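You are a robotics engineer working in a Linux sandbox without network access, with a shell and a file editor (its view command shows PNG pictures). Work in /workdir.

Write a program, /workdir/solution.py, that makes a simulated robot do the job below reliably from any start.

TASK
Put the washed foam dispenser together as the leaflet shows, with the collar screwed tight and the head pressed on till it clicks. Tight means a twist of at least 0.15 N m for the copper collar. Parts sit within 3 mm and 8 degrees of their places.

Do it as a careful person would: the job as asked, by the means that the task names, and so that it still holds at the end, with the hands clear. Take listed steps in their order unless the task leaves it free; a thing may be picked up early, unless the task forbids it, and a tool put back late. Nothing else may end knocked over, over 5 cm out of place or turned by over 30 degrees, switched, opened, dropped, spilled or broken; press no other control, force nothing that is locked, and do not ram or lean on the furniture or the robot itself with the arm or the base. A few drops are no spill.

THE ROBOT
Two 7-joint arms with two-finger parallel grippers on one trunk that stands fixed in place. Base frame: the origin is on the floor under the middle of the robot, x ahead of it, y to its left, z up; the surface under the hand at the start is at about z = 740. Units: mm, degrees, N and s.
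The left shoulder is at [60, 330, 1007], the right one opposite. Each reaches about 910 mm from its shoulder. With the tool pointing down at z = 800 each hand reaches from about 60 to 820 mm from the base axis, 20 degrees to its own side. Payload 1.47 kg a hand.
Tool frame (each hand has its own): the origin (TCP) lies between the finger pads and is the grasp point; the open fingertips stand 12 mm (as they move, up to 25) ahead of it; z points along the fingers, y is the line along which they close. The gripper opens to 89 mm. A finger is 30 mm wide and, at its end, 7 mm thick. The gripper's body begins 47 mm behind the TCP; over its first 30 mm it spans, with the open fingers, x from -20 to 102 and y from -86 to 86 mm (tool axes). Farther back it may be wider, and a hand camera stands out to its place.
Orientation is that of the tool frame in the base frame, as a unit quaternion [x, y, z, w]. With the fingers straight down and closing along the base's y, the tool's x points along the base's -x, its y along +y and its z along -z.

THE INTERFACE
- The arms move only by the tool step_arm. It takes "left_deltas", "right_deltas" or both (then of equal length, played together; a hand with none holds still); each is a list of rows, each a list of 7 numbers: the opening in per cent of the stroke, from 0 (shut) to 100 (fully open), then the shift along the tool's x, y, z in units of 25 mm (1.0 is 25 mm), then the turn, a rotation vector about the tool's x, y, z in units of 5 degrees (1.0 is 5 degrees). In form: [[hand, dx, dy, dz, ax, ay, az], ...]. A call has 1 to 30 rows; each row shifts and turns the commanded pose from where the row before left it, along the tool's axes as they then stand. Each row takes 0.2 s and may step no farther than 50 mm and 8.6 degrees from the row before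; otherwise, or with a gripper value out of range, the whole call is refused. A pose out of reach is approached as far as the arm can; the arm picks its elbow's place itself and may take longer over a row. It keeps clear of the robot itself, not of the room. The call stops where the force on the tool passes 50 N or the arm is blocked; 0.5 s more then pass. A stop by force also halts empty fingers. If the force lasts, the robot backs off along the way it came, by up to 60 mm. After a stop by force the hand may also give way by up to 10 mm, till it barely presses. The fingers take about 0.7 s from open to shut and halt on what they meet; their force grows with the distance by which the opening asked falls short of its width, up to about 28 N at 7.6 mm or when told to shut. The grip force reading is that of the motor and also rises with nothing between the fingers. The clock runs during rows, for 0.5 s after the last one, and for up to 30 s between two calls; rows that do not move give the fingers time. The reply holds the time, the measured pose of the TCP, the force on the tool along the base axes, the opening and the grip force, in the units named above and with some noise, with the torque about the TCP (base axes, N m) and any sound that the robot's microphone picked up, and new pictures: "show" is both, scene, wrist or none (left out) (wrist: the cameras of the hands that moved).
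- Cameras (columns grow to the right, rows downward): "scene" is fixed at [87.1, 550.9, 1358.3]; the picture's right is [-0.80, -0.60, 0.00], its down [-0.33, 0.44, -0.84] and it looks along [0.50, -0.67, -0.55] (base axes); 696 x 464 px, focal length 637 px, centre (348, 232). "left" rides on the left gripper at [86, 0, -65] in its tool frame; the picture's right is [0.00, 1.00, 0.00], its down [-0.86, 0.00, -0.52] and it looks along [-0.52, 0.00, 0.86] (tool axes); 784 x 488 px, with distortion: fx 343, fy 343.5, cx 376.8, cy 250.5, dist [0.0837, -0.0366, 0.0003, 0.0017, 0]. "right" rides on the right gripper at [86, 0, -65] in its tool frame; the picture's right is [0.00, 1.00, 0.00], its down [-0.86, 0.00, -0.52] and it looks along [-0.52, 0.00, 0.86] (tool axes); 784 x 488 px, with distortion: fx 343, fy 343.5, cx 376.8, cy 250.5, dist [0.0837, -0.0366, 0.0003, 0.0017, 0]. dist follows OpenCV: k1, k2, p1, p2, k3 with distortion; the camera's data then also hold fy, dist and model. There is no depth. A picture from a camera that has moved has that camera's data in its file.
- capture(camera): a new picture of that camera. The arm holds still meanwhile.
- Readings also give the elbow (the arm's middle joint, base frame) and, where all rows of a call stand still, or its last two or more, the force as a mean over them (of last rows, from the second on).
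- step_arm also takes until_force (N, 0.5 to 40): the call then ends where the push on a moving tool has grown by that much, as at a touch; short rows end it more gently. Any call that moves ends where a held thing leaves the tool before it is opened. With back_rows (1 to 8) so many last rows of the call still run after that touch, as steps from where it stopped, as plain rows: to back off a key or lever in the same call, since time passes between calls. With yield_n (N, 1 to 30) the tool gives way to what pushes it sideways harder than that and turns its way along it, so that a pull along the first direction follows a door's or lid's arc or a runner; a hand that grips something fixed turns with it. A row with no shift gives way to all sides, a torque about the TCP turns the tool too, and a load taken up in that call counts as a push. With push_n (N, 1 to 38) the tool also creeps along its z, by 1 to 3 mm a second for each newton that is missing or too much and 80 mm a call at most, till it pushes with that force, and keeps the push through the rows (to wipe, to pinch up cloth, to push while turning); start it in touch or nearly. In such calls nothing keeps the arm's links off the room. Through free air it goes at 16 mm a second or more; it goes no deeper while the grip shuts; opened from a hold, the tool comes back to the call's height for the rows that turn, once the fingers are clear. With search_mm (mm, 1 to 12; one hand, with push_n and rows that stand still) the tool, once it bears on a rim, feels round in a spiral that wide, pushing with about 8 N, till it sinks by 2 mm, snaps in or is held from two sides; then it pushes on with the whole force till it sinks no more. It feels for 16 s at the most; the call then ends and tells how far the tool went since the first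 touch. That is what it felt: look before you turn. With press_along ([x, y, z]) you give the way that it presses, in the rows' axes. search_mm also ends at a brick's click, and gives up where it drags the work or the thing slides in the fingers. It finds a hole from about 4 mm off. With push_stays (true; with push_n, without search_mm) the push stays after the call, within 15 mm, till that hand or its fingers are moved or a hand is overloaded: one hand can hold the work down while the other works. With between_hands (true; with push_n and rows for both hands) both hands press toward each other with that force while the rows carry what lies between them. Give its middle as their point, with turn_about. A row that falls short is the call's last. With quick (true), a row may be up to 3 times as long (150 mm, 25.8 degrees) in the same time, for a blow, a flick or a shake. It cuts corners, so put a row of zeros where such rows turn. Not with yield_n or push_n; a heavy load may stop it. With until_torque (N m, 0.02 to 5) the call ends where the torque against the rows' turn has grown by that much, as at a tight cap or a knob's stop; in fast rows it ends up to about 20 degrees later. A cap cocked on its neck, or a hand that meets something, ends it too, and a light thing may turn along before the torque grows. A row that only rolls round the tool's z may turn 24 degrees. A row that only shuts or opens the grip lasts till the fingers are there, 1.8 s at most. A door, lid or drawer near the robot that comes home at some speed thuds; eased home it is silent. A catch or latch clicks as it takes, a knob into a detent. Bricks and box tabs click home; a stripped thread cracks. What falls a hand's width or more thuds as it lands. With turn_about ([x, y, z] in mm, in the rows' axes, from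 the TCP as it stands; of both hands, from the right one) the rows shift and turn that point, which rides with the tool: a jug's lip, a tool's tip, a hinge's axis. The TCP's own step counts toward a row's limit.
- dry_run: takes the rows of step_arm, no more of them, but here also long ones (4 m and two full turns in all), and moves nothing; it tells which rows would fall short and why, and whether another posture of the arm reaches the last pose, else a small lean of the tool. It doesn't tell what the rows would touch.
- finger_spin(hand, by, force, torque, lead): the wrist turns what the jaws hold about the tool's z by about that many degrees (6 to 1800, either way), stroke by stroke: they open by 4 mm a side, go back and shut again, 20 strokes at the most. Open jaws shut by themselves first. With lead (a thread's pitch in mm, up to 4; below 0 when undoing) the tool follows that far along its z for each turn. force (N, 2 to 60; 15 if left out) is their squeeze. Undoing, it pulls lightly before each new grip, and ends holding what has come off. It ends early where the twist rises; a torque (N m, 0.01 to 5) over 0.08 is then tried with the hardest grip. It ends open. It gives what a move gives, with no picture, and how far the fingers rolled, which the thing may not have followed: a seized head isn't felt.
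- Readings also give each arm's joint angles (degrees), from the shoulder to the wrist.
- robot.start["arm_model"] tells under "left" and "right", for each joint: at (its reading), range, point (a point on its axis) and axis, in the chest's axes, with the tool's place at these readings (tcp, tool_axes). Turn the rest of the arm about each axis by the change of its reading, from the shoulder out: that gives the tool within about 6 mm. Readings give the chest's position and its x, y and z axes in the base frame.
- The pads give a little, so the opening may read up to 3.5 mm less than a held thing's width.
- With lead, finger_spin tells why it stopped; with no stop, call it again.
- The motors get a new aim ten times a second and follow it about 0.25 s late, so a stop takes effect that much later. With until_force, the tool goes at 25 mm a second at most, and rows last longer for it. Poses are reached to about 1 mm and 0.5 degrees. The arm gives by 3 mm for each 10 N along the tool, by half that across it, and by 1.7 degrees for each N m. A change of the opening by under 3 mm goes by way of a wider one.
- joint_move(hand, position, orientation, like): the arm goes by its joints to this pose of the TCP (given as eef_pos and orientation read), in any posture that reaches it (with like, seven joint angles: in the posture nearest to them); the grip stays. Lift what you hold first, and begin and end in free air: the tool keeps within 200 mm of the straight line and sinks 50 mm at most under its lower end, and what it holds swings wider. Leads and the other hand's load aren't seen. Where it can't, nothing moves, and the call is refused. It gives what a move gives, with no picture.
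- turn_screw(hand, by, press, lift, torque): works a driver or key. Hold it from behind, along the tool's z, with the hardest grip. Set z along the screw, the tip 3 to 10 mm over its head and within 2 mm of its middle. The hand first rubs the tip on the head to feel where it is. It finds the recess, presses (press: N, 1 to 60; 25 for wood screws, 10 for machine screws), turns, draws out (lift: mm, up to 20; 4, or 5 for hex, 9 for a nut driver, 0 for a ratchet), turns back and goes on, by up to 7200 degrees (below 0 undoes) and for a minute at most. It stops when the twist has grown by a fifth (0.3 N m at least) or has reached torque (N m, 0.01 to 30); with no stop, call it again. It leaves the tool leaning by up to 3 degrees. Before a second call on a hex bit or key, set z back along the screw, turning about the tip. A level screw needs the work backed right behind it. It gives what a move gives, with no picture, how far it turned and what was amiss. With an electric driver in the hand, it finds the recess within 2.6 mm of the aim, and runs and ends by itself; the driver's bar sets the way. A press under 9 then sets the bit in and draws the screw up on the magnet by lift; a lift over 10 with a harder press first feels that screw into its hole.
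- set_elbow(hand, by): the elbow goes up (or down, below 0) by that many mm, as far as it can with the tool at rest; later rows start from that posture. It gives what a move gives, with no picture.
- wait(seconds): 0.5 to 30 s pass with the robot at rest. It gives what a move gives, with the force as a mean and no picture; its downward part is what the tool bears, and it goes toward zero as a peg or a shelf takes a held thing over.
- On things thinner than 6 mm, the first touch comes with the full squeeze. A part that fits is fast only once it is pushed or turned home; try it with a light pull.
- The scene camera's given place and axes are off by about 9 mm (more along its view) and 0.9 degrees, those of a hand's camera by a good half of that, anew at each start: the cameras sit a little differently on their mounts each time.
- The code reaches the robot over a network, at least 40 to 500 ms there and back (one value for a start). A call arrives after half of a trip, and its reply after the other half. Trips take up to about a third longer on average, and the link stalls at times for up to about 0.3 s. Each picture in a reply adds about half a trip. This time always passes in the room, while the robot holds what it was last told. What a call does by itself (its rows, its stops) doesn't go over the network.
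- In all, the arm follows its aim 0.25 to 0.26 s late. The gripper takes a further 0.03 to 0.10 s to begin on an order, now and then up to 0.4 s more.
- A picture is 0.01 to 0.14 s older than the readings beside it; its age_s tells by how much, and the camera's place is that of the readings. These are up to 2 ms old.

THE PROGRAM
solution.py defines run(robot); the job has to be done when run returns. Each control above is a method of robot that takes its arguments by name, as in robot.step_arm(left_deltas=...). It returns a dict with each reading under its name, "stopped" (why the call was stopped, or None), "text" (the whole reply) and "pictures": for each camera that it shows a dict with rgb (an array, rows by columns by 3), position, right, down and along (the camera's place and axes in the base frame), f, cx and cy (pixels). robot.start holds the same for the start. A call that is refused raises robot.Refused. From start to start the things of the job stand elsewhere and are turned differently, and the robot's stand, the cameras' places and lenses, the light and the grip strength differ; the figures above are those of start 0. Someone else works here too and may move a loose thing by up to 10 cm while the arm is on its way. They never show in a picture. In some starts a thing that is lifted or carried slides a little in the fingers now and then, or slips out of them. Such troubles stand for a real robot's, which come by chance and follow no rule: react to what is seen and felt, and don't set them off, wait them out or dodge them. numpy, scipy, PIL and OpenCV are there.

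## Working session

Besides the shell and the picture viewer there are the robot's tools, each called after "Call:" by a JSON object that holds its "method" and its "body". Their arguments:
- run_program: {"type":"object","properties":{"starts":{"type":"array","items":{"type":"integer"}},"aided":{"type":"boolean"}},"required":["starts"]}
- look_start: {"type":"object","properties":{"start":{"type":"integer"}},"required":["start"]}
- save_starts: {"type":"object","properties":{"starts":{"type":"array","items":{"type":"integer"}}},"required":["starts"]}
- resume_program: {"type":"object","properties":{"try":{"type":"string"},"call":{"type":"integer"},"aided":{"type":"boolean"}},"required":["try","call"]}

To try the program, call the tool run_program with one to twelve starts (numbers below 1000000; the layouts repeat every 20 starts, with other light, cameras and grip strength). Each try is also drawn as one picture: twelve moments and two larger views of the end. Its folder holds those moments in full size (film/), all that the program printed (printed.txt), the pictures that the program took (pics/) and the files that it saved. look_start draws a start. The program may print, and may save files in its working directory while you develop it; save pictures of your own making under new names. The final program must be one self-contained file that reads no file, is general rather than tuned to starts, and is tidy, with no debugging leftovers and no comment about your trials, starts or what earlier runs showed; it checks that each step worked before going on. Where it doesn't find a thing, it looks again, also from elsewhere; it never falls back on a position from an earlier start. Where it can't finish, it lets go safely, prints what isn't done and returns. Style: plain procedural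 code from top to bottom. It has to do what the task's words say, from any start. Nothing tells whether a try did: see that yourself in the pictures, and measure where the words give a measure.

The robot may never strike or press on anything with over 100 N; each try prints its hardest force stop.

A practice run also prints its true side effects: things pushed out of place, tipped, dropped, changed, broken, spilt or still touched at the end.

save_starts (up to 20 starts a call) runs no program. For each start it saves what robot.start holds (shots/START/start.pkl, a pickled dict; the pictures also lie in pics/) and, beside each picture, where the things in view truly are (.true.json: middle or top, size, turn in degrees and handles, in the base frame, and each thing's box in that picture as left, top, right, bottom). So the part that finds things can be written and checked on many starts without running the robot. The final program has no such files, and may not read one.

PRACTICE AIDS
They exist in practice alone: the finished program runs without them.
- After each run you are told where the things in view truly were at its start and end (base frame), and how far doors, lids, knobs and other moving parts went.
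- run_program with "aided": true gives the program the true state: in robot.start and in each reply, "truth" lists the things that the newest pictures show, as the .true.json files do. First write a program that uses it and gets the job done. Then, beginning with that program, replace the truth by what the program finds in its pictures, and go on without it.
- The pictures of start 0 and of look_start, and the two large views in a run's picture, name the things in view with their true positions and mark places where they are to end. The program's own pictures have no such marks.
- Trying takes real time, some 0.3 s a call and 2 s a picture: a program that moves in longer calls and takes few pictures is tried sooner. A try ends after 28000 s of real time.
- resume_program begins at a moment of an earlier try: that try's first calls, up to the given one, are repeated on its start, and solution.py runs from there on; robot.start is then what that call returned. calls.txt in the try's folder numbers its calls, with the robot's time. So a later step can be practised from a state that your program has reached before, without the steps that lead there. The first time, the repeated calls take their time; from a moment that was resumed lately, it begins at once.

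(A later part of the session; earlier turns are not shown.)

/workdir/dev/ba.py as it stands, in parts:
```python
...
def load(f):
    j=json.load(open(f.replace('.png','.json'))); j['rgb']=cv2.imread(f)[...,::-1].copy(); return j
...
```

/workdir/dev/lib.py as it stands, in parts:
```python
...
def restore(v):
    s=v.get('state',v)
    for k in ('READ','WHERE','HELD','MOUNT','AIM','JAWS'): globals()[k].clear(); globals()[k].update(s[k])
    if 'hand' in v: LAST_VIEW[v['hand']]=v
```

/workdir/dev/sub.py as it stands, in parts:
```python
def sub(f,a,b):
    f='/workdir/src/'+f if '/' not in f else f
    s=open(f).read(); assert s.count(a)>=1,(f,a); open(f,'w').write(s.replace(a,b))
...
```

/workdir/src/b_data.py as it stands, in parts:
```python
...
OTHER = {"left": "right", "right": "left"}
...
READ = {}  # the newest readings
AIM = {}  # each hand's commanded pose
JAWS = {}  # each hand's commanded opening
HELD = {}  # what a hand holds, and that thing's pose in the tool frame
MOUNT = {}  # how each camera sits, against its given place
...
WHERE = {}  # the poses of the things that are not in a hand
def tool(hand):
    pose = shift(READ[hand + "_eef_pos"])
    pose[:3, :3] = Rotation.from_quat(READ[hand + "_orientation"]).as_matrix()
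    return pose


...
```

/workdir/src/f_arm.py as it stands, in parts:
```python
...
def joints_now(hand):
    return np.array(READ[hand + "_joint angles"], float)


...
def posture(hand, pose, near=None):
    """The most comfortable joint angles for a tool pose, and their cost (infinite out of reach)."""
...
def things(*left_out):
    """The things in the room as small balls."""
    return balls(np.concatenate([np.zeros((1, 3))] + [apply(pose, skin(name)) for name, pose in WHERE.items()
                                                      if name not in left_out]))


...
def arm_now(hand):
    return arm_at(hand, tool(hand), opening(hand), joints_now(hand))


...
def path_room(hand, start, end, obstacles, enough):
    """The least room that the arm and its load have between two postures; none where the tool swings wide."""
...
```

```bash
cd /workdir && cat src/c_camera.py src/d_fit.py src/e_find.py
```

```text
# ------------------------------------------------------------------ cameras


def make_view(hand, picture):
    """A hand camera's picture, with its pose and the hands' poses at that moment."""
    given = shift(picture["position"])
    given[:3, :3] = Rotation.from_matrix(np.array([picture[k] for k in ("right", "down", "along")]).T).as_matrix()
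    lens = np.array([[picture["f"], 0, picture["cx"]], [0, picture.get("fy", picture["f"]), picture["cy"]], [0, 0, 1]])
    return {"hand": hand, "given": given, "lens": lens, "dist": np.array(picture.get("dist", np.zeros(5)), float),
            "rgb": np.ascontiguousarray(picture["rgb"], np.uint8), "maps": {},
            "hands": {h: (tool(h), opening(h)) for h in HANDS},
            "held": {name: AIM[h] @ within for h, (name, within) in HELD.items()}}


def camera(view):
    return view["given"] @ MOUNT[view["hand"]]


def project(view, points):
    """Pixel coordinates of points; those far outside the field of view land outside the picture."""
    pose = camera(view)
    local = (np.asarray(points, float) - pose[:3, 3]) @ pose[:3, :3]
    depth = np.maximum(local[..., 2], 1.0)
    x, y = np.clip(local[..., 0] / depth, -1.25, 1.25), np.clip(local[..., 1] / depth, -0.9, 0.9)
    k1, k2, p1, p2, k3 = view["dist"]
    r2 = x * x + y * y
    gain = 1 + r2 * (k1 + r2 * (k2 + r2 * k3))
    u = x * gain + 2 * p1 * x * y + p2 * (r2 + 2 * x * x)
    v = y * gain + 2 * p2 * x * y + p1 * (r2 + 2 * y * y)
    lens = view["lens"]
    return np.stack([u * lens[0, 0] + lens[0, 2], v * lens[1, 1] + lens[1, 2]], -1)


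def in_picture(view, pixels, border=4):
    rows, columns = view["rgb"].shape[:2]
    return np.all((pixels > border) & (pixels < [columns - 1 - border, rows - 1 - border]), axis=-1)


def sample(image, pixels):
    """The image's interpolated values at an array of pixel coordinates."""
    flat = pixels.reshape(-1, 2).astype(np.float32)
    padded = np.resize(flat, (len(flat) // 512 + 1, 512, 2))
    values = cv2.remap(image, padded, None, cv2.INTER_LINEAR, borderMode=cv2.BORDER_REPLICATE)
    return values.reshape(-1, *image.shape[2:])[:len(flat)].reshape(pixels.shape[:-1] + image.shape[2:])


def tones(view):
    """Per pixel: lightness against the table around it, redness, yellowness and fine contrast."""
    if "tones" not in view["maps"]:
        level = np.log(cv2.GaussianBlur(view["rgb"].astype(np.float32), None, 0.7) + 8)
        light, colour = level.mean(2), -np.diff(level, axis=2)
        wood = np.all(colour > (0.12, 0.2), axis=2)
        if wood.mean() > 0.05:
            colour += np.float32((0.33, 0.4)) - np.median(colour[wood], axis=0)
        fine = np.minimum(abs(light - cv2.medianBlur(light, 5)), 0.15)
        fine = cv2.GaussianBlur(fine, None, 2)
        ground = np.float32((colour[..., 1] > 0.25) | (colour[..., 0] < 0)) + 0.02
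        around = cv2.blur(light * ground, (121, 121)) / cv2.blur(ground, (121, 121))
        view["maps"]["tones"] = np.dstack([light - around, colour, fine])
    return view["maps"]["tones"]


def likeness(view, name):
    """Per pixel, from 0 to 1: how much it looks like this thing's stuff."""
    if name not in view["maps"]:
        light, red, yellow, fine = np.moveaxis(tones(view), 2, 0)
        margins = {
            "table": (np.maximum(yellow - 0.2, -red),),
            "leaflet": (red - 0.02, 0.22 - red, 0.22 - yellow),
            "mat": (-red, red + 0.2, yellow + 0.02, 0.22 - yellow),
            "bottle": (red - 0.12, 0.275 - red, yellow - 0.15, yellow - red + 0.02),
            "barrel": (red - 0.02, 0.18 - red, 0.18 - yellow, light / 5),
            "rod": (-0.08 - red, -0.08 - yellow),
            "piston": (yellow - red - 0.35, red - 0.1),
            "screen": (yellow - red - 0.35, 0.05 - red),
            "collar": (red - 0.6 * yellow - 0.18, red - 0.25),
            "head": (red - 0.01, 0.22 - red, 0.17 - yellow, (-0.1 - light) / 5),
            "spring": (red - 0.01, 0.27 - red, 0.27 - yellow, fine - 0.042),
        }[name]
        view["maps"][name] = np.clip(0.5 + np.min(margins, axis=0) / 0.04, 0, 1)
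    return view["maps"][name]


def keypoints(view):
    """Directions (in the camera's frame) and descriptors of the picture's distinct spots."""
    if "spots" not in view:
        grey = np.log(cv2.cvtColor(view["rgb"], cv2.COLOR_RGB2GRAY) + np.float32(25))
        even = np.clip(128 + 120 * (grey - cv2.GaussianBlur(grey, None, 30)), 0, 255).astype(np.uint8)
        spots, marks = cv2.SIFT_create(1500, contrastThreshold=0.025, enable_precise_upscale=True).detectAndCompute(even, None)
        pixels = np.array([spot.pt for spot in spots]).reshape(-1, 1, 2)
        flat = cv2.undistortPointsIter(pixels, view["lens"], view["dist"], None, None, (3, 20, 1e-6))[:, 0]
        view["spots"] = unit(np.c_[flat, np.ones(len(flat))]), np.sqrt(marks / marks.sum(1, keepdims=True))
    return view["spots"]


def crossings(pairs):
    """Where matched rays meet, by how many pixels they miss, and the angle between them."""
    found = []
    for first, second, rays_a, rays_b in pairs:
        pose_a, pose_b = camera(first), camera(second)
        a, b, base = rays_a @ pose_a[:3, :3].T, rays_b @ pose_b[:3, :3].T, pose_b[:3, 3] - pose_a[:3, 3]
        normal = np.cross(a, b)
        sine2 = dot(normal, normal) + 1e-12
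        far_a, far_b = dot(np.cross(base, b), normal) / sine2, dot(np.cross(base, a), normal) / sine2
        miss = unit(normal) @ base / np.hypot(far_a, far_b) * first["lens"][0, 0]
        angle = between(a, b) * (np.minimum(far_a, far_b) > 120)
        found.append(np.c_[pose_a[:3, 3] + a * far_a[:, None], miss, angle])
    found = np.concatenate(found)
    return found[:, :3], found[:, 3], found[:, 4]


def calibrate(views):
    """Finds how both cameras sit on their mounts; returns the points of the room seen on the way."""
    pairs = []
    for first, second in itertools.combinations(views, 2):
        (rays_a, marks_a), (rays_b, marks_b) = keypoints(first), keypoints(second)
        matches = [(m.queryIdx, m.trainIdx) for m, n in cv2.BFMatcher().knnMatch(marks_a, marks_b, k=2)
                   if m.distance < 0.8 * n.distance]
        if matches and length(first["given"][:3, 3] - second["given"][:3, 3]) > 30:
            i, j = np.array(matches).T
            points, miss, angle = crossings([(first, second, rays_a[i], rays_b[j])])
            keep = (abs(miss) < 15) & (angle > 5) & (points[:, 2] > -100)
            pairs.append((first, second, rays_a[i[keep]], rays_b[j[keep]]))

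    def misses(errors):
        for hand, error in zip(HANDS, errors.reshape(2, 6)):
            MOUNT[hand] = shift(error[:3] * 3) @ turn(error[3:] * 0.4)
        return np.r_[crossings(pairs)[1], 0.2 * errors]

    errors = np.zeros(12)
    for loss, scale in (("soft_l1", 0.5), ("cauchy", 0.3)):
        errors = least_squares(misses, errors, loss=loss, f_scale=scale, xtol=1e-3, max_nfev=25).x
    misses(errors)
    points, miss, angle = crossings(pairs)
    return points[(abs(miss) < 0.6) & (angle > 10)]


# ------------------------------------------------------------------ fitting a thing's shape to pictures

STEP = 0.5  # pixels between the samples across an edge
STEPS = np.arange(-30, 30.1, STEP)


@functools.cache
def bounds(name):
    return np.array([(piece.min(0), piece.max(0)) for piece in PIECES[name]])


def middle(name):
    return Z * bounds(name)[:, 1, 2].max() / 2


@functools.cache
def skin(name):
    """Points a few mm apart all over a thing."""
    spacing = {"leaflet": 10, "mat": 4, "bottle": 5}.get(name, 3)
    points = []
    for piece, (low, high) in zip(PIECES[name], bounds(name)):
        steps = [np.linspace(a, b, int((b - a) / spacing) + 2) for a, b in zip(low, high)]
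        if len(piece) == 8:
            points.append(grid(*steps))
        else:
            radii = np.interp(steps[2], piece[:, 2], length(piece[:, :2]))
            points += [ring(radius, height, int(6.3 * radius / spacing) + 4) for radius, height in zip(radii, steps[2])]
    return np.concatenate(points)


def behind(eye, points, pose, boxes):
    """Which points are hidden from the eye by any of these boxes."""
    back = inverse(pose)
    start = apply(back, eye)
    rays = apply(back, points) - start + 1e-9
    hits = (boxes - start) / rays[:, None, None]
    enter, leave = hits.min(2).max(2), hits.max(2).min(2)
    return np.any((enter < leave) & (enter > 0.02) & (enter < 1), axis=1)


def covered(eye, points, name, pose):
    """Which points a thing hides from the eye; its round pieces count as eight-sided."""
    hidden = np.zeros(len(points), bool)
    for piece, box in zip(PIECES[name], bounds(name)):
        turns = (0,) if len(piece) == 8 else (0, 45)
        hidden |= np.all([behind(eye, points, pose @ turn(Z * angle), box[None]) for angle in turns], axis=0)
    return hidden


def others(name):
    """The things that can hide this one."""
    return [other for other in PIECES if other not in (name, "mat", "stands", "spring")]


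def visible(view, points, hiders):
    """Which points this picture shows, given the hands and these things."""
    eye = camera(view)[:3, 3]
    shown = in_picture(view, project(view, points))
    for pose, width in view["hands"].values():
        shown &= ~behind(eye, points, pose, hand_boxes(width) + [[-1.2], [1.2]])
    for other, pose in {**view["held"], **WHERE}.items():
        if other in hiders:
            shown &= ~covered(eye, points, other, pose)
    return shown


def outline(name, pose, view):
    """Points along a thing's edges in this picture, and their outward normals there."""
    eye = apply(inverse(pose), camera(view)[:3, 3])
    rims = [ring(radius, height) for radius, height, way in RIMS[name] if (eye[2] - height) * way > 0.3 * length(eye)]
    points, normals, hulls = [], [], []
    for piece in PIECES[name] + rims:
        pixels = project(view, apply(pose, piece))
        order = cv2.convexHull(pixels.astype(np.float32), returnPoints=False)[:, 0]
        order = np.r_[order, order[0]]
        sides = np.diff(pixels[order], axis=0)
        outward = unit(sides[:, ::-1] * (1, -1))
        run = np.r_[0, np.cumsum(length(sides))]
        stops = np.arange(0.5, run[-1], max(2.0, run[-1] / 150))
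        points.append(np.stack([np.interp(stops, run, piece[order, k]) for k in range(3)], 1))
        normals.append(outward[np.searchsorted(run, stops) - 1])
        hulls.append((outward, dot(outward, pixels[order[:-1]])))
    points, normals = np.concatenate(points), np.concatenate(normals)
    placed = apply(pose, points)
    pixels, keep = project(view, placed), visible(view, placed, others(name))
    for (low, high), (outward, offset) in zip(bounds(name), hulls):
        nearer = np.where(eye[2] > points[:, 2], high[2] > points[:, 2] + 0.5, low[2] < points[:, 2] - 0.5)
        keep &= ~(nearer & np.all(pixels @ outward.T - offset < -0.7, axis=1))
    return placed[keep], normals[keep]


def edge_profiles(view, name, pixels, normals):
    """How much of this thing's edge there is at each of the STEPS along each normal, from 0 to 1."""
    if "soft" not in view["maps"]:
        view["maps"]["soft"] = cv2.GaussianBlur(view["rgb"].astype(np.float32), None, 0.6)
    line = pixels[:, None] + normals[:, None] * STEPS[:, None]
    along = normals[:, None, ::-1] * (1, -1)
    colour = sum(sample(view["maps"]["soft"], line + side * along) for side in (-1.2, 0, 1.2)) / 3
    change = np.gradient(colour, STEP, axis=1)
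    level = ndimage.uniform_filter1d(colour, 13, axis=1) + 20
    change /= level
    strength = length(2.5 * change - 1.5 * change.mean(2, keepdims=True))
    edge = strength ** 2 / (ndimage.maximum_filter1d(strength, 9, axis=1) ** 2 + 0.05 ** 2)
    ending = -7.5 * ndimage.gaussian_filter1d(sample(likeness(view, name), line), 3, axis=1, order=1)
    return 0.7 * edge + 0.3 * ending


def fit_together(poses, views, spread, frame, floor=0):
    """The common move that lays some things' edges on those of the pictures, and how well each bit then lies.

    spread says how far off they may be along and about the frame's axes. Edges under floor are left out.
    """
    random, moved, move = np.random.default_rng(1), np.zeros(6), np.eye(4)
    for scale in (1, 0.4, 0.15):
        axes, centre, tables, levers = frame[:3, :3], (move @ frame)[:3, 3], [], []
        for view, (name, pose) in itertools.product(views, poses.items()):
            points, normals = outline(name, move @ pose, view)
            points, normals = points[points[:, 2] > floor], normals[points[:, 2] > floor]
            if len(points) > 5:
                nudged = [points + axis * 0.1 for axis in axes.T]
                nudged += [points + np.cross(axis, points - centre) * np.radians(0.1) for axis in axes.T]
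                levers.append(dot(project(view, nudged) - project(view, points), normals) * 10)
                tables.append(edge_profiles(view, name, project(view, points), normals))
        if not tables:
            return move, np.zeros(1)
        table, lever = np.concatenate(tables), np.concatenate(levers, 1) * np.c_[list(spread)] / STEP
        mean, scatter, doubt = np.zeros(6), np.eye(6) * scale, 0.002 + 1 / len(table)
        for _ in range(8):
            tries = mean + random.standard_normal((300, 6)) @ scatter
            slide = tries @ lever
            blurred = ndimage.gaussian_filter1d(table, np.clip(0.2 * slide.std(0).mean(), 0.5, 4), axis=1)
            column = np.clip(np.rint(slide).astype(int) + len(STEPS) // 2, 0, len(STEPS) - 1)
            scores = blurred[np.arange(len(table)), column]
            best = np.argsort(doubt * dot(tries + moved, tries + moved) - scores.mean(1))[:24]
            mean, scatter = tries[best].mean(0), np.linalg.cholesky(np.cov(tries[best].T) * 1.3 + 1e-8 * np.eye(6)).T
        step, moved = mean * spread, moved + mean
        move = shift(axes @ step[:3]) @ about(centre, turn(axes @ step[3:])) @ move
    return move, scores[best[0]]


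def fit(name, pose, views, spread, axes=None):
    """Fits one thing, with the spread along its own axes or those of another frame."""
    frame = (pose if axes is None else axes).copy()
    frame[:3, 3] = apply(pose, middle(name))
    move, edges = fit_together({name: pose}, views, spread, frame)
    return move @ pose, edges


# ------------------------------------------------------------------ finding things on the table


def core(name):
    """Points well inside a thing."""
    spots = grid((0.3, 0.7), (0.3, 0.7), (0.12, 0.5, 0.88))
    return np.concatenate([low + spots * (high - low) for low, high in bounds(name)])


def lowest(name, pose):
    return apply(pose, np.concatenate(PIECES[name]))[:, 2].min()


def resting(name, tilt, roll, yaw):
    """The pose of a thing that rests on the table with its middle over the origin."""
    pose = turn(Z * yaw) @ turn(Y * tilt) @ turn(Z * roll) @ shift(-middle(name))
    return shift(Z * (TABLE - lowest(name, pose))) @ pose


def open_table(view):
    """Per pixel: whether it shows the table's level, with neither a hand nor the leaflet in the way."""
    if "open" not in view["maps"]:
        rows, columns = view["rgb"].shape[:2]
        pixels = grid(np.arange(4, rows, 8), np.arange(4, columns, 8))[:, None, ::-1].copy()
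        flat = cv2.undistortPoints(pixels, view["lens"], view["dist"])[:, 0]
        eye, rays = camera(view)[:3, 3], np.c_[flat, np.ones(len(flat))] @ camera(view)[:3, :3].T
        points = eye + rays * (TABLE - eye[2]) / np.minimum(rays[:, 2:], -0.01)
        shown = visible(view, points, ["leaflet"]).reshape(len(range(4, rows, 8)), -1).astype(np.float32)
        view["maps"]["open"] = cv2.resize(cv2.erode(shown, None), (columns, rows))
    return view["maps"]["open"]


def agreement(name, points, views):
    """How much the pictures that show each point look like this thing there."""
    total, count = 0, 0.3
    for view in views:
        pixels = project(view, points)
        shown = sample(open_table(view), pixels) * in_picture(view, pixels)
        total, count = total + shown * sample(likeness(view, name), pixels), count + shown
    return total / np.maximum(count, min(2.3, len(views)))


def likely_spots(name, views, area):
    """The places in an area (low and high corner) where the thing's colour stands out most."""
    size = {"mat": 70, "bottle": 20, "collar": 14, "barrel": 12, "head": 9, "piston": 7}.get(name, 3.5)
    cell = max(3, size / 4)
    xs, ys = (np.arange(low, high, cell) for low, high in zip(*area))
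    strength = np.zeros((len(xs), len(ys)))
    for height in {round(apply(resting(name, *rest, 0), middle(name))[2] / 6) * 6 + 2 for rest in RESTS[name]}:
        level = agreement(name, grid(xs, ys, [height]), views).reshape(strength.shape)
        near, around = (ndimage.gaussian_filter(level, size / cell * k) for k in (0.6, 2))
        strength = np.maximum(strength, near - around)
    table = agreement("table", grid(xs, ys, [TABLE]), views).reshape(strength.shape)
    strength *= np.clip(4 * ndimage.gaussian_filter(table, 40 / cell) - 1.4, 0, 1)
    peaks = np.argwhere((strength == ndimage.maximum_filter(strength, 9)) & (strength > max(0.06, 0.4 * strength.max())))
    return [np.array([xs[i], ys[j], 0]) for i, j in sorted(peaks, key=lambda peak: -strength[tuple(peak)])]


def guesses(name, spot, views):
    """For each way of resting, the poses near a spot that the thing's colour fills best."""
    for tilt, roll in RESTS[name]:
        turns = name in ("mat", "head") or tilt % 180 > 0
        reach = {"mat": 84, "barrel": 42, "bottle": 9, "head": 9}.get(name, 15 if turns else 6)
        steps = np.linspace(-reach, reach, 15 if reach > 15 else 7)
        offsets = spot + grid(steps, steps, [0] if name in ("mat", "bottle") else [0, 5])
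        options = []
        for yaw in range(0, 360, 10 if turns else 360):
            pose = resting(name, tilt, roll, yaw)
            points = core(name) * ((2.3, 2.3, 1) if name == "mat" else 1)
            filled = agreement(name, apply(pose, points) + offsets[:, None], views).mean(1)
            options.append((filled.max(), shift(offsets[filled >= 0.98 * filled.max()].mean(0)) @ pose))
        filled, pose = max(options, key=lambda option: option[0])
        yield filled, pose
        if 80 < tilt < 100 and name in ("rod", "piston", "collar"):
            yield filled, about(apply(pose, middle(name)), turn(Z * 180)) @ pose


def mesh_up(pose, views):
    """The screen's pose, turned so that its z points out of the grey mesh end."""
    vote = 0
    for view, way in itertools.product(views, (1, -1)):
        end = apply(pose, [middle("screen") * (1 + way)])
        facing = way * dot(unit(camera(view)[:3, 3] - end[0]), pose[:3, 2])
        if facing > 0.25 and visible(view, end, others("screen"))[0]:
            vote += way * facing * (0.5 - sample(likeness(view, "screen"), project(view, end))[0])
    return pose if vote >= 0 else pose @ about(middle("screen"), turn(X * 180))


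def colour_match(name, pose, views):
    """How well the thing's colour fills this pose in the pictures, from 0 to 1."""
    points = apply(pose, core(name))
    looks = [sample(likeness(view, name), project(view, points))[visible(view, points, others(name))] for view in views]
    return np.concatenate([np.zeros(1)] + looks).mean() ** 0.5


def refine(name, pose, views, slack=1.0):
    """Fits a thing in all its freedoms; returns its pose, how sure the match is (0 to 1) and its weight."""
    spread = {"mat": (12, 12, 0, 0, 0, 6), "bottle": (5, 5, 2, 0, 0, 0), "head": (3, 3, 3, 6, 6, 10),
              "barrel": (3, 3, 5, 5, 5, 0)}.get(name, (3, 3, 3, 7, 7, 0))
    pose, edges = fit(name, pose, views, np.array(spread) * slack)
    edges = edges * colour_match(name, pose, views)
    return pose, edges.mean(), np.sum(edges - 0.15)


def taken(spot, name):
    """Whether another thing is known to be at this spot of the table."""
    return any(length(apply(WHERE[other], skin(other))[:, :2] - spot[:2]).min() < 5
               for other in set(others(name)) & set(WHERE) - {"leaflet"})


def find(name, views, area=((140, -520), (800, 560))):
    """Looks for a thing in these pictures; returns its pose and how sure the match is."""
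    spots = [spot for spot in likely_spots(name, views, area) if name != "spring" or not taken(spot, name)]
    options = sorted((option for spot in spots[:4] for option in guesses(name, spot, views)), key=lambda o: -o[0])
    matches = [refine(name, pose, views) for filled, pose in options[:7] if filled > 0.7 * options[0][0]]
    matches = [match for match in matches if -5 < lowest(name, match[0]) - TABLE < 13]
    if not matches:
        return None, 0
    pose, sure, _ = refine(name, max(matches, key=lambda match: match[2])[0], views, 0.6)
    return (mesh_up(pose, views) if name == "screen" else pose), sure


def find_leaflet(points, views):
    """Lays the leaflet's sloping face through the points that were seen above the table."""
    points = points[(points[:, 2] > TABLE + 15) & (points[:, 2] < TABLE + 280) & (points[:, 0] > 300)]
    if len(points) < 30:
        return
    corners = points[np.random.default_rng(1).integers(len(points), size=(300, 3))]
    normals = unit(np.cross(corners[:, 1] - corners[:, 0], corners[:, 2] - corners[:, 0]))
    close = (abs(dot(points - corners[:, :1], normals[:, None])) < 3) & (length(normals) > 0.5)[:, None]
    points = points[close[np.argmax(close.sum(1))]]
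    normal = np.linalg.svd(points - points.mean(0), full_matrices=False)[2][2]
    level = unit(np.cross(Z, normal))
    pose = shift(points.mean(0))
    pose[:3, :3] = np.array([normal, level, np.cross(normal, level)]).T
    low, high = np.percentile(apply(inverse(pose), points)[:, 1], (0.5, 99.5))
    foot = (TABLE - pose[2, 3]) / pose[2, 2]
    matches = [fit("leaflet", pose @ shift([0, side, foot]), views, (1, 12, 3, 0, 0, 0)) for side in (low + 193, high - 193)]
    WHERE["leaflet"] = max(matches, key=lambda match: match[1].sum())[0]
```

```bash
cd /workdir && cat dev/mock.py dev/debug.py dev/lib.py dev/sub.py dev/mont.py
```

```text
# kinematic mock of the robot: runs the whole job with perfect vision, to test planning and routing
exec(open('/workdir/dev/lib.py').read())
import traceback
PIC=json.load(open('/workdir/start0/pics/000_left.json')); PIC['rgb']=np.zeros((488,784,3),np.uint8)
class Mock:
    class Refused(Exception): pass
    def __init__(s,start):
        s.q={h:np.array(start[h+'_joint angles']) for h in HANDS}; s.T={h:skeleton(h,s.q[h])[0] for h in HANDS}; s.w={h:88.7 for h in HANDS}; s.n=0; s.turn=0; s.warn=[]; s.width=0
    def rep(s,**k):
        r=dict(stopped=None,text='click',time_s=0)
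        for h in HANDS: r.update({h+'_eef_pos':s.T[h][:3,3],h+'_orientation':Rotation.from_matrix(s.T[h][:3,:3]).as_quat(),h+'_gripper_width':s.w[h],h+'_joint angles':s.q[h],h+'_torque':[0,0,.3*(s.turn>1080 and s.w[h]<50)],h+'_ft_force':[0,0,0],h+'_mean force':[0,0,0]})
        r.update(k); return r
    def wait(s,seconds): return s.rep()
    def capture(s,camera):
        C=s.T[camera]@NOM; return dict(pictures={camera:dict(PIC,position=C[:3,3],right=C[:3,0],down=C[:3,1],along=C[:3,2])})
    def joint_move(s,hand,position,orientation,like):
        s.n+=1; s.q[hand]=np.array(like); T=shift(position); T[:3,:3]=Rotation.from_quat(orientation).as_matrix(); s.T[hand]=T; return s.rep()
    def step_arm(s,left_deltas=None,right_deltas=None,**k):
        h='left' if left_deltas else 'right'; rows=left_deltas or right_deltas; assert len(rows)<=30
        for r in rows:
            r=np.array(r); s.T[h]=s.T[h]@shift(r[1:4]*25)@turn(r[4:]*5)
            q,c=posture(h,s.T[h],s.q[h])
            if c==np.inf or abs(q-s.q[h]).max()>35: s.warn.append('reach:'+sys._getframe(3).f_code.co_name+'/'+sys._getframe(4).f_code.co_name)
            if c<np.inf: s.q[h]=q
            w=r[0]*.887
            if w==0 and s.w[h]!=0: w=s.w[h] if getattr(s,'shut'+h,0) else s.width if s.width!='screw' else (47.3 if s.T[h][2,2]<-.97 else 60)
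            setattr(s,'shut'+h,r[0]==0); s.w[h]=w
            if 'until_torque' in k:
                s.turn+=r[6]*5
                if s.turn>1080: return s.rep(stopped='torque')
        o=arm_at(OTHER[h],s.T[OTHER[h]],s.w[OTHER[h]],s.q[OTHER[h]]); g=min(*hand_gaps(s.T[h],s.w[h],o) if s.T[h][2,3]>840 else (40,),ball_gap(skeleton(h,s.q[h])[1],o))
        if g<6: s.warn.append('near%d:'%g+sys._getframe(3).f_code.co_name+'/'+sys._getframe(4).f_code.co_name)
        return s.rep()
def layout(k):
    for d in SURV:
        if int(d.split('start')[1])%20==k%20: return pickle.load(open('/workdir/dev/cache/F_'+os.path.basename(d)+'.pkl','rb'))
    T={}
    for f in glob.glob('/workdir/shots/%d/**/*.true.json'%(k%20),recursive=True):
        j=json.load(open(f))
        for t in (j if isinstance(j,list) else j['things']): T[NAMES.get(t['name'])]=t
    W={n:true_pose(n,dict(T[n],tilt=T[n]['tilt']*(n=='barrel'))) for n in RESTS}
    W['stands']=W['mat']; L=T['leaflet']; W['leaflet']=shift([*L['centre'][:2],740])@turn(Z*(L['yaw']+90))@shift(-X*94)@turn(Y*29)
    return W
slid=lambda n,v,slack=3:(WHERE[n],.6)
anchored=lambda v,d:v
mouth=lambda n,v:WHERE['bottle'][:2,3]
fit_held=lambda *a:.6
find_bottle=lambda *a:None
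locate=lambda n,v:[]
def fit(name,pose,*a,**k): return seat(name,COLLAR_HOME if name=='collar' and R.turn else None),np.full(50,.6)
def likeness(v,n): return np.ones((488,784),np.float32)
def first_look(r): survey(r); WHERE.update(W0)
_pick=pick_up
def pick_up(r,n,w):
    r.width=w['width']; OUT.append('%s%.0f%s%d'%(n[:2],w['cost'],w['hand'][0],round(np.degrees(np.arctan2(w['grasp'][2,0],-w['grasp'][2,2]))))); x=_pick(r,n,w); r.width=0; return x
_ps=plan_screwing
def plan_screwing(*a):
    w=_ps(*a); R.width='screw'; OUT.append('[%s %.1f %d]'%(w['hand'][0],w['cost'],w['yaws'][0]-w['yaws'][1])); return w
for k in map(int,sys.argv[1:]):
    W0=layout(k); WHERE.clear(); HELD.clear(); OUT=[]; t=time.time()
    if k>=20:
        g=np.random.default_rng(k)
        for n in ('bottle','spring','piston','screen','collar','head'):
            WHERE.update(W0)
            for _ in range(50):
                p=shift(np.r_[unit(g.normal(size=2))*g.uniform(40,100),0])@W0[n]
                if k>=40 and n!='bottle': p=shift(p[:3,3]*(1,1,0))@resting(n,*RESTS[n][g.integers(len(RESTS[n]))],g.uniform(0,360))
                e=(abs(apply(inverse(W0['mat']),p[:3,3])[:2])-(80,130)).max(); p=shift(Z*(740+5*(e<0)-lowest(n,p)))@p
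                if abs(e)>32 and cdist(apply(p,skin(n)[::5])[:,:2],things(n,'mat')[:,:2]).min()>12 and p[0,3]>250: W0[n]=p; break
        WHERE.clear()
    R=Mock(pickle.load(open('/workdir/shots/%d/start.pkl'%(k%20),'rb'))); R.start=R.rep(pictures={h:R.capture(h)['pictures'][h] for h in HANDS})
    try: run(R)
    except Exception as e: OUT.append('FAIL %r %s'%(e,[(f.name,f.lineno) for f in traceback.extract_tb(e.__traceback__)][2:]))
    print(k,*OUT,'jm',R.n,'t',round(time.time()-t),*sorted(set(R.warn)),flush=True)


# ================= dev only
import time, pickle, traceback, sys
np.set_printoptions(suppress=True, legacy='1.25', precision=1, linewidth=200)
_N = {'stoneware dispenser':'bottle','pump barrel':'barrel','valve rod':'rod','pump spring':'spring','pump piston':'piston','foam screen':'screen','copper collar':'collar','foamer head':'head','small silicone mat':'mat','foam dispenser leaflet':'leaflet'}
_T, _LOG, _C = {}, [], [0]
class _Spy:
    def __init__(s, robot): s.r = robot; s.start = robot.start; s.Refused = robot.Refused
    def __getattr__(s, k):
        def call(**kw):
            r = getattr(s.r, k)(**kw); _C[0] += 1
            h = kw.get('hand') or kw.get('camera') or ('left' if 'left_deltas' in kw else 'right')
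            ch = ''
            for t in r.get('truth') or []:
                n = _N.get(t['name'], t['name']); v = (*[int(c) for c in t['centre']], t['tilt'], int(t['yaw']) if n in ('collar', 'bottle', 'head') or t['tilt'] > 45 else '')
                if _T.get(n) != v: ch += ' %s%s' % (n, str(v).replace(' ', '').replace(",''", ''))
                _T[n] = v
            f = sys._getframe(1); st = []
            while f and len(st) < 3: st.append(f.f_code.co_name); f = f.f_back
            if k == 'capture':
                _LOG.append((_C[0], h, dict(READ={a: b for a, b in READ.items() if a not in ('pictures', 'truth')}, WHERE=dict(WHERE), HELD=dict(HELD), MOUNT=dict(MOUNT), AIM=dict(AIM), JAWS=dict(JAWS), T=dict(_T), pos=r['pictures'][h]['position'])))
                print('  #%d pic %s' % (_C[0], h[0]), ch)
            else:
                ex = [l.replace('the force on the tool changed by as much as was asked', 'FORCE').split('; the commanded')[0][:170] for l in r['text'].split('\n') if l and not l.startswith(('left_', 'right_', 'time_s', 'chest', 'left joints', 'right joints'))]
                print('  #%d t%.0f %s %s' % (_C[0], r['time_s'], '<'.join(x for x in st if x not in ('play', 'g')), h[0]), np.array(r[h+'_eef_pos']), 'F', np.array(r[h+'_ft_force']), 'T', r['left_torque'][2], r['right_torque'][2], 'w', r[h+'_gripper_width'], *ex, '|' + ch if ch else '', flush=True)
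            return r
        return call
def _fmt(v):
    if isinstance(v, np.ndarray) and v.shape == (4, 4): return '<%s z%s>' % (v[:3, 3], (v[:3, 2]*57.3))
    if isinstance(v, dict): return '' if 'rgb' in v else '{' + ' '.join('%s:%s' % (a, _fmt(b)) for a, b in v.items() if 'joints' not in a) + '}'
    if isinstance(v, (tuple, list)): return '(' + ' '.join(_fmt(x) for x in v).strip() + ')'
    if isinstance(v, (float, np.floating)): return '%.2f' % v
    return '' if isinstance(v, _Spy) else str(v)
def _wrap(name, after=None):
    f = globals()[name]
    def g(*a, **k):
        r = f(*a, **k); print(name.upper(), _fmt([x for x in a if not isinstance(x, (dict, list))]), '->', _fmt(r), after(*a) if after else '', flush=True); return r
    globals()[name] = g
for _n in ('find', 'plan', 'slid', 'pick_up', 'insert', 'plan_screwing', 'on_bottle', 'mouth'): _wrap(_n)
_wrap('fit_held', lambda h, *a: _fmt(HELD[h][1]) + ' at ' + _fmt(held_pose(h)))
_run = run
def run(robot):
    out = sys.stdout; sys.stdout = open('debug.txt', 'w')
    try: _run(_Spy(robot))
    except Exception: print(traceback.format_exc())
    _LOG.append((-1, 'left', dict(READ={a: b for a, b in READ.items() if a not in ('pictures', 'truth')}, WHERE=dict(WHERE), HELD=dict(HELD), MOUNT=dict(MOUNT), AIM=dict(AIM), JAWS=dict(JAWS), T=dict(_T))))
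    sys.stdout.close(); sys.stdout = out
    pickle.dump(_LOG, open('log.pkl', 'wb'))
    print(open('debug.txt').read().strip().split('\n')[-1][:200]); print('END', READ['time_s'], 'cpu', round(time.process_time()))
import glob,json,pickle,os,sys,time
for _f in sorted(glob.glob('/workdir/src/*.py')): exec(compile(open(_f).read(),_f,'exec'))
MOUNT.update({h:np.eye(4) for h in HANDS})
np.set_printoptions(suppress=True,precision=2,linewidth=200)
NOM=np.eye(4); NOM[:3,:3]=np.array([[0,1,0],[-.8551,0,-.5185],[-.5185,0,.8551]]).T; NOM[:3,3]=[86,0,-65.2]
NAMES={'stoneware dispenser':'bottle','pump barrel':'barrel','valve rod':'rod','pump spring':'spring','pump piston':'piston','foam screen':'screen','copper collar':'collar','foamer head':'head','small silicone mat':'mat','foam dispenser leaflet':'leaflet'}
def setread(h,T,w):
    READ[h+'_eef_pos']=T[:3,3]; READ[h+'_orientation']=Rotation.from_matrix(T[:3,:3]).as_quat(); READ[h+'_gripper_width']=w
def loadview(f,w=88.7):
    j=json.load(open(f.replace('.png','.json'))); j['rgb']=cv2.imread(f)[...,::-1].copy()
    h='left' if 'left' in f else 'right'
    HELD.clear()
    for k in HANDS: setread(k,shift([0,0,3000]),w)
    v=make_view(h,j); v['hands'][h]=(v['given']@inverse(NOM),w); v['file']=f
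    return v
def loadrun(d):
    return [loadview(f) for f in sorted(glob.glob(d+'/pics/*.png')) if 'scene' not in f]
def survey_truth(d):
    T={}
    for r in pickle.load(open(d+'/log.pkl','rb')):
        for t in (r['truth'] if isinstance(r,dict) else r): T[NAMES.get(t['name'],t['name'])]=t
    return T
SURV=sorted(glob.glob('/workdir/runs/01[01]_*'))
def calibrated(d):
    V=loadrun(d); c='/workdir/dev/cache/'+os.path.basename(d)+'.pkl'
    if not os.path.exists(c):
        os.makedirs('/workdir/dev/cache',exist_ok=True)
        for h in HANDS: MOUNT[h]=np.eye(4)
        P=calibrate(V[:10]); pickle.dump((dict(MOUNT),P),open(c,'wb'))
    m,P=pickle.load(open(c,'rb')); MOUNT.update(m)
    return V,P
def six(T): return np.r_[T[:3,3],np.degrees(Rotation.from_matrix(T[:3,:3]).as_rotvec())]
def H(name): return bounds(name)[:,1,2].max()
def true_pose(name,t):
    c=np.array(t['centre'],float)
    if name=='barrel' and t['tilt']>80: return shift(c)@turn(Z*(t['yaw']-90))@turn(X*90)@shift(-Z*59)
    if name=='mat': return shift([c[0],c[1],740])@turn(Z*(t['yaw']+90))
    if t['tilt']>1: return None
    T=shift([c[0],c[1],t["foot_top_z"][0]])@turn(Z*(t["yaw"]+180))
    return T@shift(-X*11) if name=='head' else T
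def crop(v,name,pose,size=160,pad=1.25,draw=True,label=''):
    px=project(v,apply(pose,np.concatenate(PIECES[name]))); c=(px.min(0)+px.max(0))/2; r=max((px.max(0)-px.min(0)).max()/2*pad,14); s=size/2/r
    M=np.array([[s,0,size/2-s*c[0]],[0,s,size/2-s*c[1]]])
    im=cv2.warpAffine(v['rgb'][...,::-1],M,(size,size),flags=cv2.INTER_CUBIC)
    if draw:
        p,n=outline(name,pose,v)
        for q in (project(v,p)-c)*s+size/2:
            x,y=int(round(q[0])),int(round(q[1]))
            if 0<=x<size and 0<=y<size: im[y,x]=(255,0,255) if name in('screen','mat','barrel') else (0,255,0)
    if label: cv2.putText(im,label,(2,11),0,.36,(0,255,255),1)
    return im
def sheet(ims,cols,f='v/a.png'):
    ims=list(ims)
    while len(ims)%cols: ims.append(ims[0]*0)
    cv2.imwrite(f,np.vstack([np.hstack(ims[i:i+cols]) for i in range(0,len(ims),cols)]))

def truth_all(d):
    """fitted poses started from the truth (cached)"""
    V,P=calibrated(d); c='/workdir/dev/cache/W_'+os.path.basename(d)+'.pkl'
    if not os.path.exists(c):
        T=survey_truth(d if '002_' not in d else '/workdir/runs/011_start20'); WHERE.clear(); W={}
        for n in PIECES:
            t=dict(T[n])
            if t['tilt']<20: t['tilt']=0
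            p=true_pose(n,t)
            if p is not None: W[n]=fit(n,p,V,(2,2,3,7,7,5*(n in('head','mat'))))[0] if n in('collar','piston','head') else fit(n,p,V,(1,1,1,1,1,0))[0]
        pickle.dump(W,open(c,'wb'))
    return V,P,pickle.load(open(c,'rb'))

def loadlog(d):
    """views of a try with the program's state at each; restore(v) puts that state back"""
    L=pickle.load(open(d+'/log.pkl','rb')); fs=[f for f in sorted(glob.glob(d+'/pics/*.png')) if 'scene' not in f]; V=[]
    for f in fs:
        v=loadview(f); n=int(os.path.basename(f).split('_')[0]); v['n']=n
        V.append(v)
    rest=[v for v in V if v['n']>0]
    for v,(c,h,s) in zip(rest,L):
        v['state']=s; v['call']=c; restore(v); v['hands']={k:(tool(k),opening(k)) for k in HANDS}; v['held']={n:AIM[k]@w for k,(n,w) in HELD.items()}
    for v in V: v.setdefault('call',0)
    return V,L
def restore(v):
    s=v.get('state',v)
    for k in ('READ','WHERE','HELD','MOUNT','AIM','JAWS'): globals()[k].clear(); globals()[k].update(s[k])
    if 'hand' in v: LAST_VIEW[v['hand']]=v
def sub(f,a,b):
    f='/workdir/src/'+f if '/' not in f else f
    s=open(f).read(); assert s.count(a)>=1,(f,a); open(f,'w').write(s.replace(a,b))
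def redef(f,name,new):
    import re
    f='/workdir/src/'+f if '/' not in f else f
    s=open(f).read(); m=re.search(r'^def '+name+r'\(.*?(?=^\S|\Z)',s,re.S|re.M); assert m,(f,name)
    open(f,'w').write(s[:m.start()]+(new.strip('\n')+'\n\n\n' if new else '')+s[m.end():])
import sys,cv2,numpy as np
# usage: mont.py out cols scale crop(x0,y0,x1,y1|-) files...
out,cols,sc,crop=sys.argv[1],int(sys.argv[2]),float(sys.argv[3]),sys.argv[4]
ims=[]
for f in sys.argv[5:]:
    im=cv2.imread(f)
    if crop!='-':
        x0,y0,x1,y1=map(int,crop.split(',')); im=im[y0:y1,x0:x1]
    im=cv2.resize(im,None,fx=sc,fy=sc,interpolation=cv2.INTER_CUBIC if sc>1 else cv2.INTER_AREA)
    cv2.putText(im,f.replace('runs/','').replace('pics/','').replace('.png','')[-28:],(3,12),0,0.4,(0,255,255),1)
    ims.append(im)
H=max(i.shape[0] for i in ims);W=max(i.shape[1] for i in ims)
ims=[cv2.copyMakeBorder(i,0,H-i.shape[0],0,W-i.shape[1],0) for i in ims]
while len(ims)%cols: ims.append(ims[0]*0)
cv2.imwrite(out,np.vstack([np.hstack(ims[i:i+cols]) for i in range(0,len(ims),cols)]))
```

```bash
cd /workdir && export OMP_NUM_THREADS=1 OPENBLAS_NUM_THREADS=1 && python3 - <<'E'
exec(open('/workdir/dev/sub.py').read())
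sub('/workdir/dev/mock.py',"W['stands']=W['mat']; L=T['leaflet']; W['leaflet']=shift","W['stands']=W['mat']; L=T.get('leaflet')\n    if L: W['leaflet']=shift")
sub('/workdir/dev/mock.py',"for k in map(int,sys.argv[1:]):\n","""_print=print
print=lambda *a,**k:None
_route=route
def route(*a):
    try: return _route(*a)
    except RuntimeError:
        pickle.dump((a,dict(READ=dict(READ),WHERE=dict(WHERE),HELD=dict(HELD),MOUNT=dict(MOUNT),AIM=dict(AIM),JAWS=dict(JAWS))),open('/tmp/route%d.pkl'%k,'wb')); raise
for k in map(int,sys.argv[1:]):
""")
sub('/workdir/dev/mock.py',"    print(k,*OUT","    _print(k,*OUT")
E
(timeout 280 python3 dev/mock.py 0 1 3 > /tmp/m0 & timeout 280 python3 dev/mock.py 4 5 6 > /tmp/m1; wait; cat /tmp/m0 /tmp/m1 | cut -c1-400)
```

```text
0 ba3r55 ro0l0 sp1r0 FAIL RuntimeError('the left arm has no clear way') [('bring', 359), ('carry', 278), ('look_at', 93), ('travel', 57), ('route', 64), ('route', 201)] jm 26 t 12
1 ba2l-55 FAIL RuntimeError('the right arm has no clear way') [('bring', 359), ('carry', 278), ('look_at', 93), ('travel', 57), ('route', 64), ('route', 201)] jm 15 t 6
3 ba3r-45 ro0l0 sp1r0 FAIL RuntimeError('the left arm has no clear way') [('bring', 359), ('carry', 278), ('look_at', 93), ('travel', 57), ('route', 64), ('route', 201)] jm 27 t 13 near-11:let_go/bring near-6:insert/bring near-8:lift/let_go near5:insert/bring near5:let_go/bring
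4 ba3r-35 ro0l0 sp2l-20 pi0l0 sc0l0 co0l0 FAIL RuntimeError('the right arm has no clear way') [('bring', 359), ('carry', 278), ('look_at', 93), ('travel', 57), ('route', 64), ('route', 201)] jm 45 t 23
5 ba3l-45 FAIL RuntimeError('the right arm has no clear way') [('bring', 359), ('carry', 278), ('look_at', 93), ('travel', 57), ('route', 64), ('route', 201)] jm 15 t 6
6 ba3r-55 ro0l0 sp1l0 FAIL RuntimeError('the right arm has no clear way') [('bring', 359), ('carry', 278), ('look_at', 93), ('travel', 57), ('route', 64), ('route', 201)] jm 25 t 13 near-3:insert/bring near-3:let_go/bring
```

```bash
cd /workdir && export OMP_NUM_THREADS=1 OPENBLAS_NUM_THREADS=1 && cat > dev/t.py <<'E'
exec(open('/workdir/dev/lib.py').read())
np.set_printoptions(precision=0)
for k in (0,1,3,4,5,6):
    (hand,goal,joints,barred),s=pickle.load(open('/tmp/route%d.pkl'%k,'rb')); restore(s)
    obs=np.r_[things(), arm_now(OTHER[hand])]
    print(k,hand,'bottle',WHERE['bottle'][:2,3],'goal',goal[:3,3],goal[:3,2]*100,'\n  q',joints,'from',joints_now(hand),'other',joints_now(OTHER[hand]),tool(OTHER[hand])[:3,3], 'own',path_room(hand,joints,joints,obs,0),path_room(hand,joints_now(hand),joints_now(hand),obs,0),'direct',path_room(hand,joints_now(hand),joints,obs,-99), posture(hand,goal,joints)[1])
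E
python3 dev/t.py
```

```text
0 left bottle [564.  68.] goal [502. 188. 949.] [ 65. -69. -33.] 
  q [ -9.  15.  -3. 151. -63. -64.  91.] from [-47. -43.   1. 138.   0.  85.  13.] other [38. 36.  1. 70. -0. 74. -9.] [564.  68. 948.] own 29.839246561767307 40 direct -inf 0.18024627290073056
1 right bottle [442. 206.] goal [355. 134. 956.] [ 80.  35. -49.] 
  q [ 76.  21.   8. 123.  83. -51.  28.] from [-47. -43.   1. 138.   0.  85.  13.] other [ 30.  35.  -2.  70. -16. 128. -21.] [ 456.  192. 1008.] own 40 40 direct -inf 0.33507607791068683
3 left bottle [493.  93.] goal [468. 181. 930.] [ 37. -87. -33.] 
  q [-33.  26.  17. 139. -92. -63.  95.] from [-47. -43.   1. 138.   0.  85.  13.] other [43. 27.  2. 83. -1. 69. 87.] [493.  93. 948.] own 26.9810925764093 40 direct -inf 0.541405983881305
4 right bottle [576. 153.] goal [ 555.   35. 1011.] [ 16.  93. -32.] 
  q [  5.  36.  10.  95. -95. -57.  53.] from [-47. -43.   1. 138.   0.  85.  13.] other [  19.   14.    0.   99.   -0.   67. -130.] [576. 153. 967.] own 21.43595432564785 40 direct -inf 0.47617192936009595
5 right bottle [486. 260.] goal [399. 186. 956.] [ 73.  61. -32.] 
  q [ 72.  26.  -1. 129.  38. -51. -15.] from [-47. -43.   1. 138.   0.  85.  13.] other [ 25.  23.   1.  84. -25. 110. -35.] [ 495.  245. 1011.] own 40 40 direct -inf 0.06587067081086574
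6 right bottle [413. 168.] goal [388.  80. 930.] [ 37.  87. -33.] 
  q [ 34.  20.   2. 149. -33. -61.  83.] from [-47. -43.   1. 138.   0.  85.  13.] other [ 22. -14.   2. 135.   1.  59.  65.] [413. 168. 948.] own 29.39391943929603 40 direct -inf 0.04937399477765677
```

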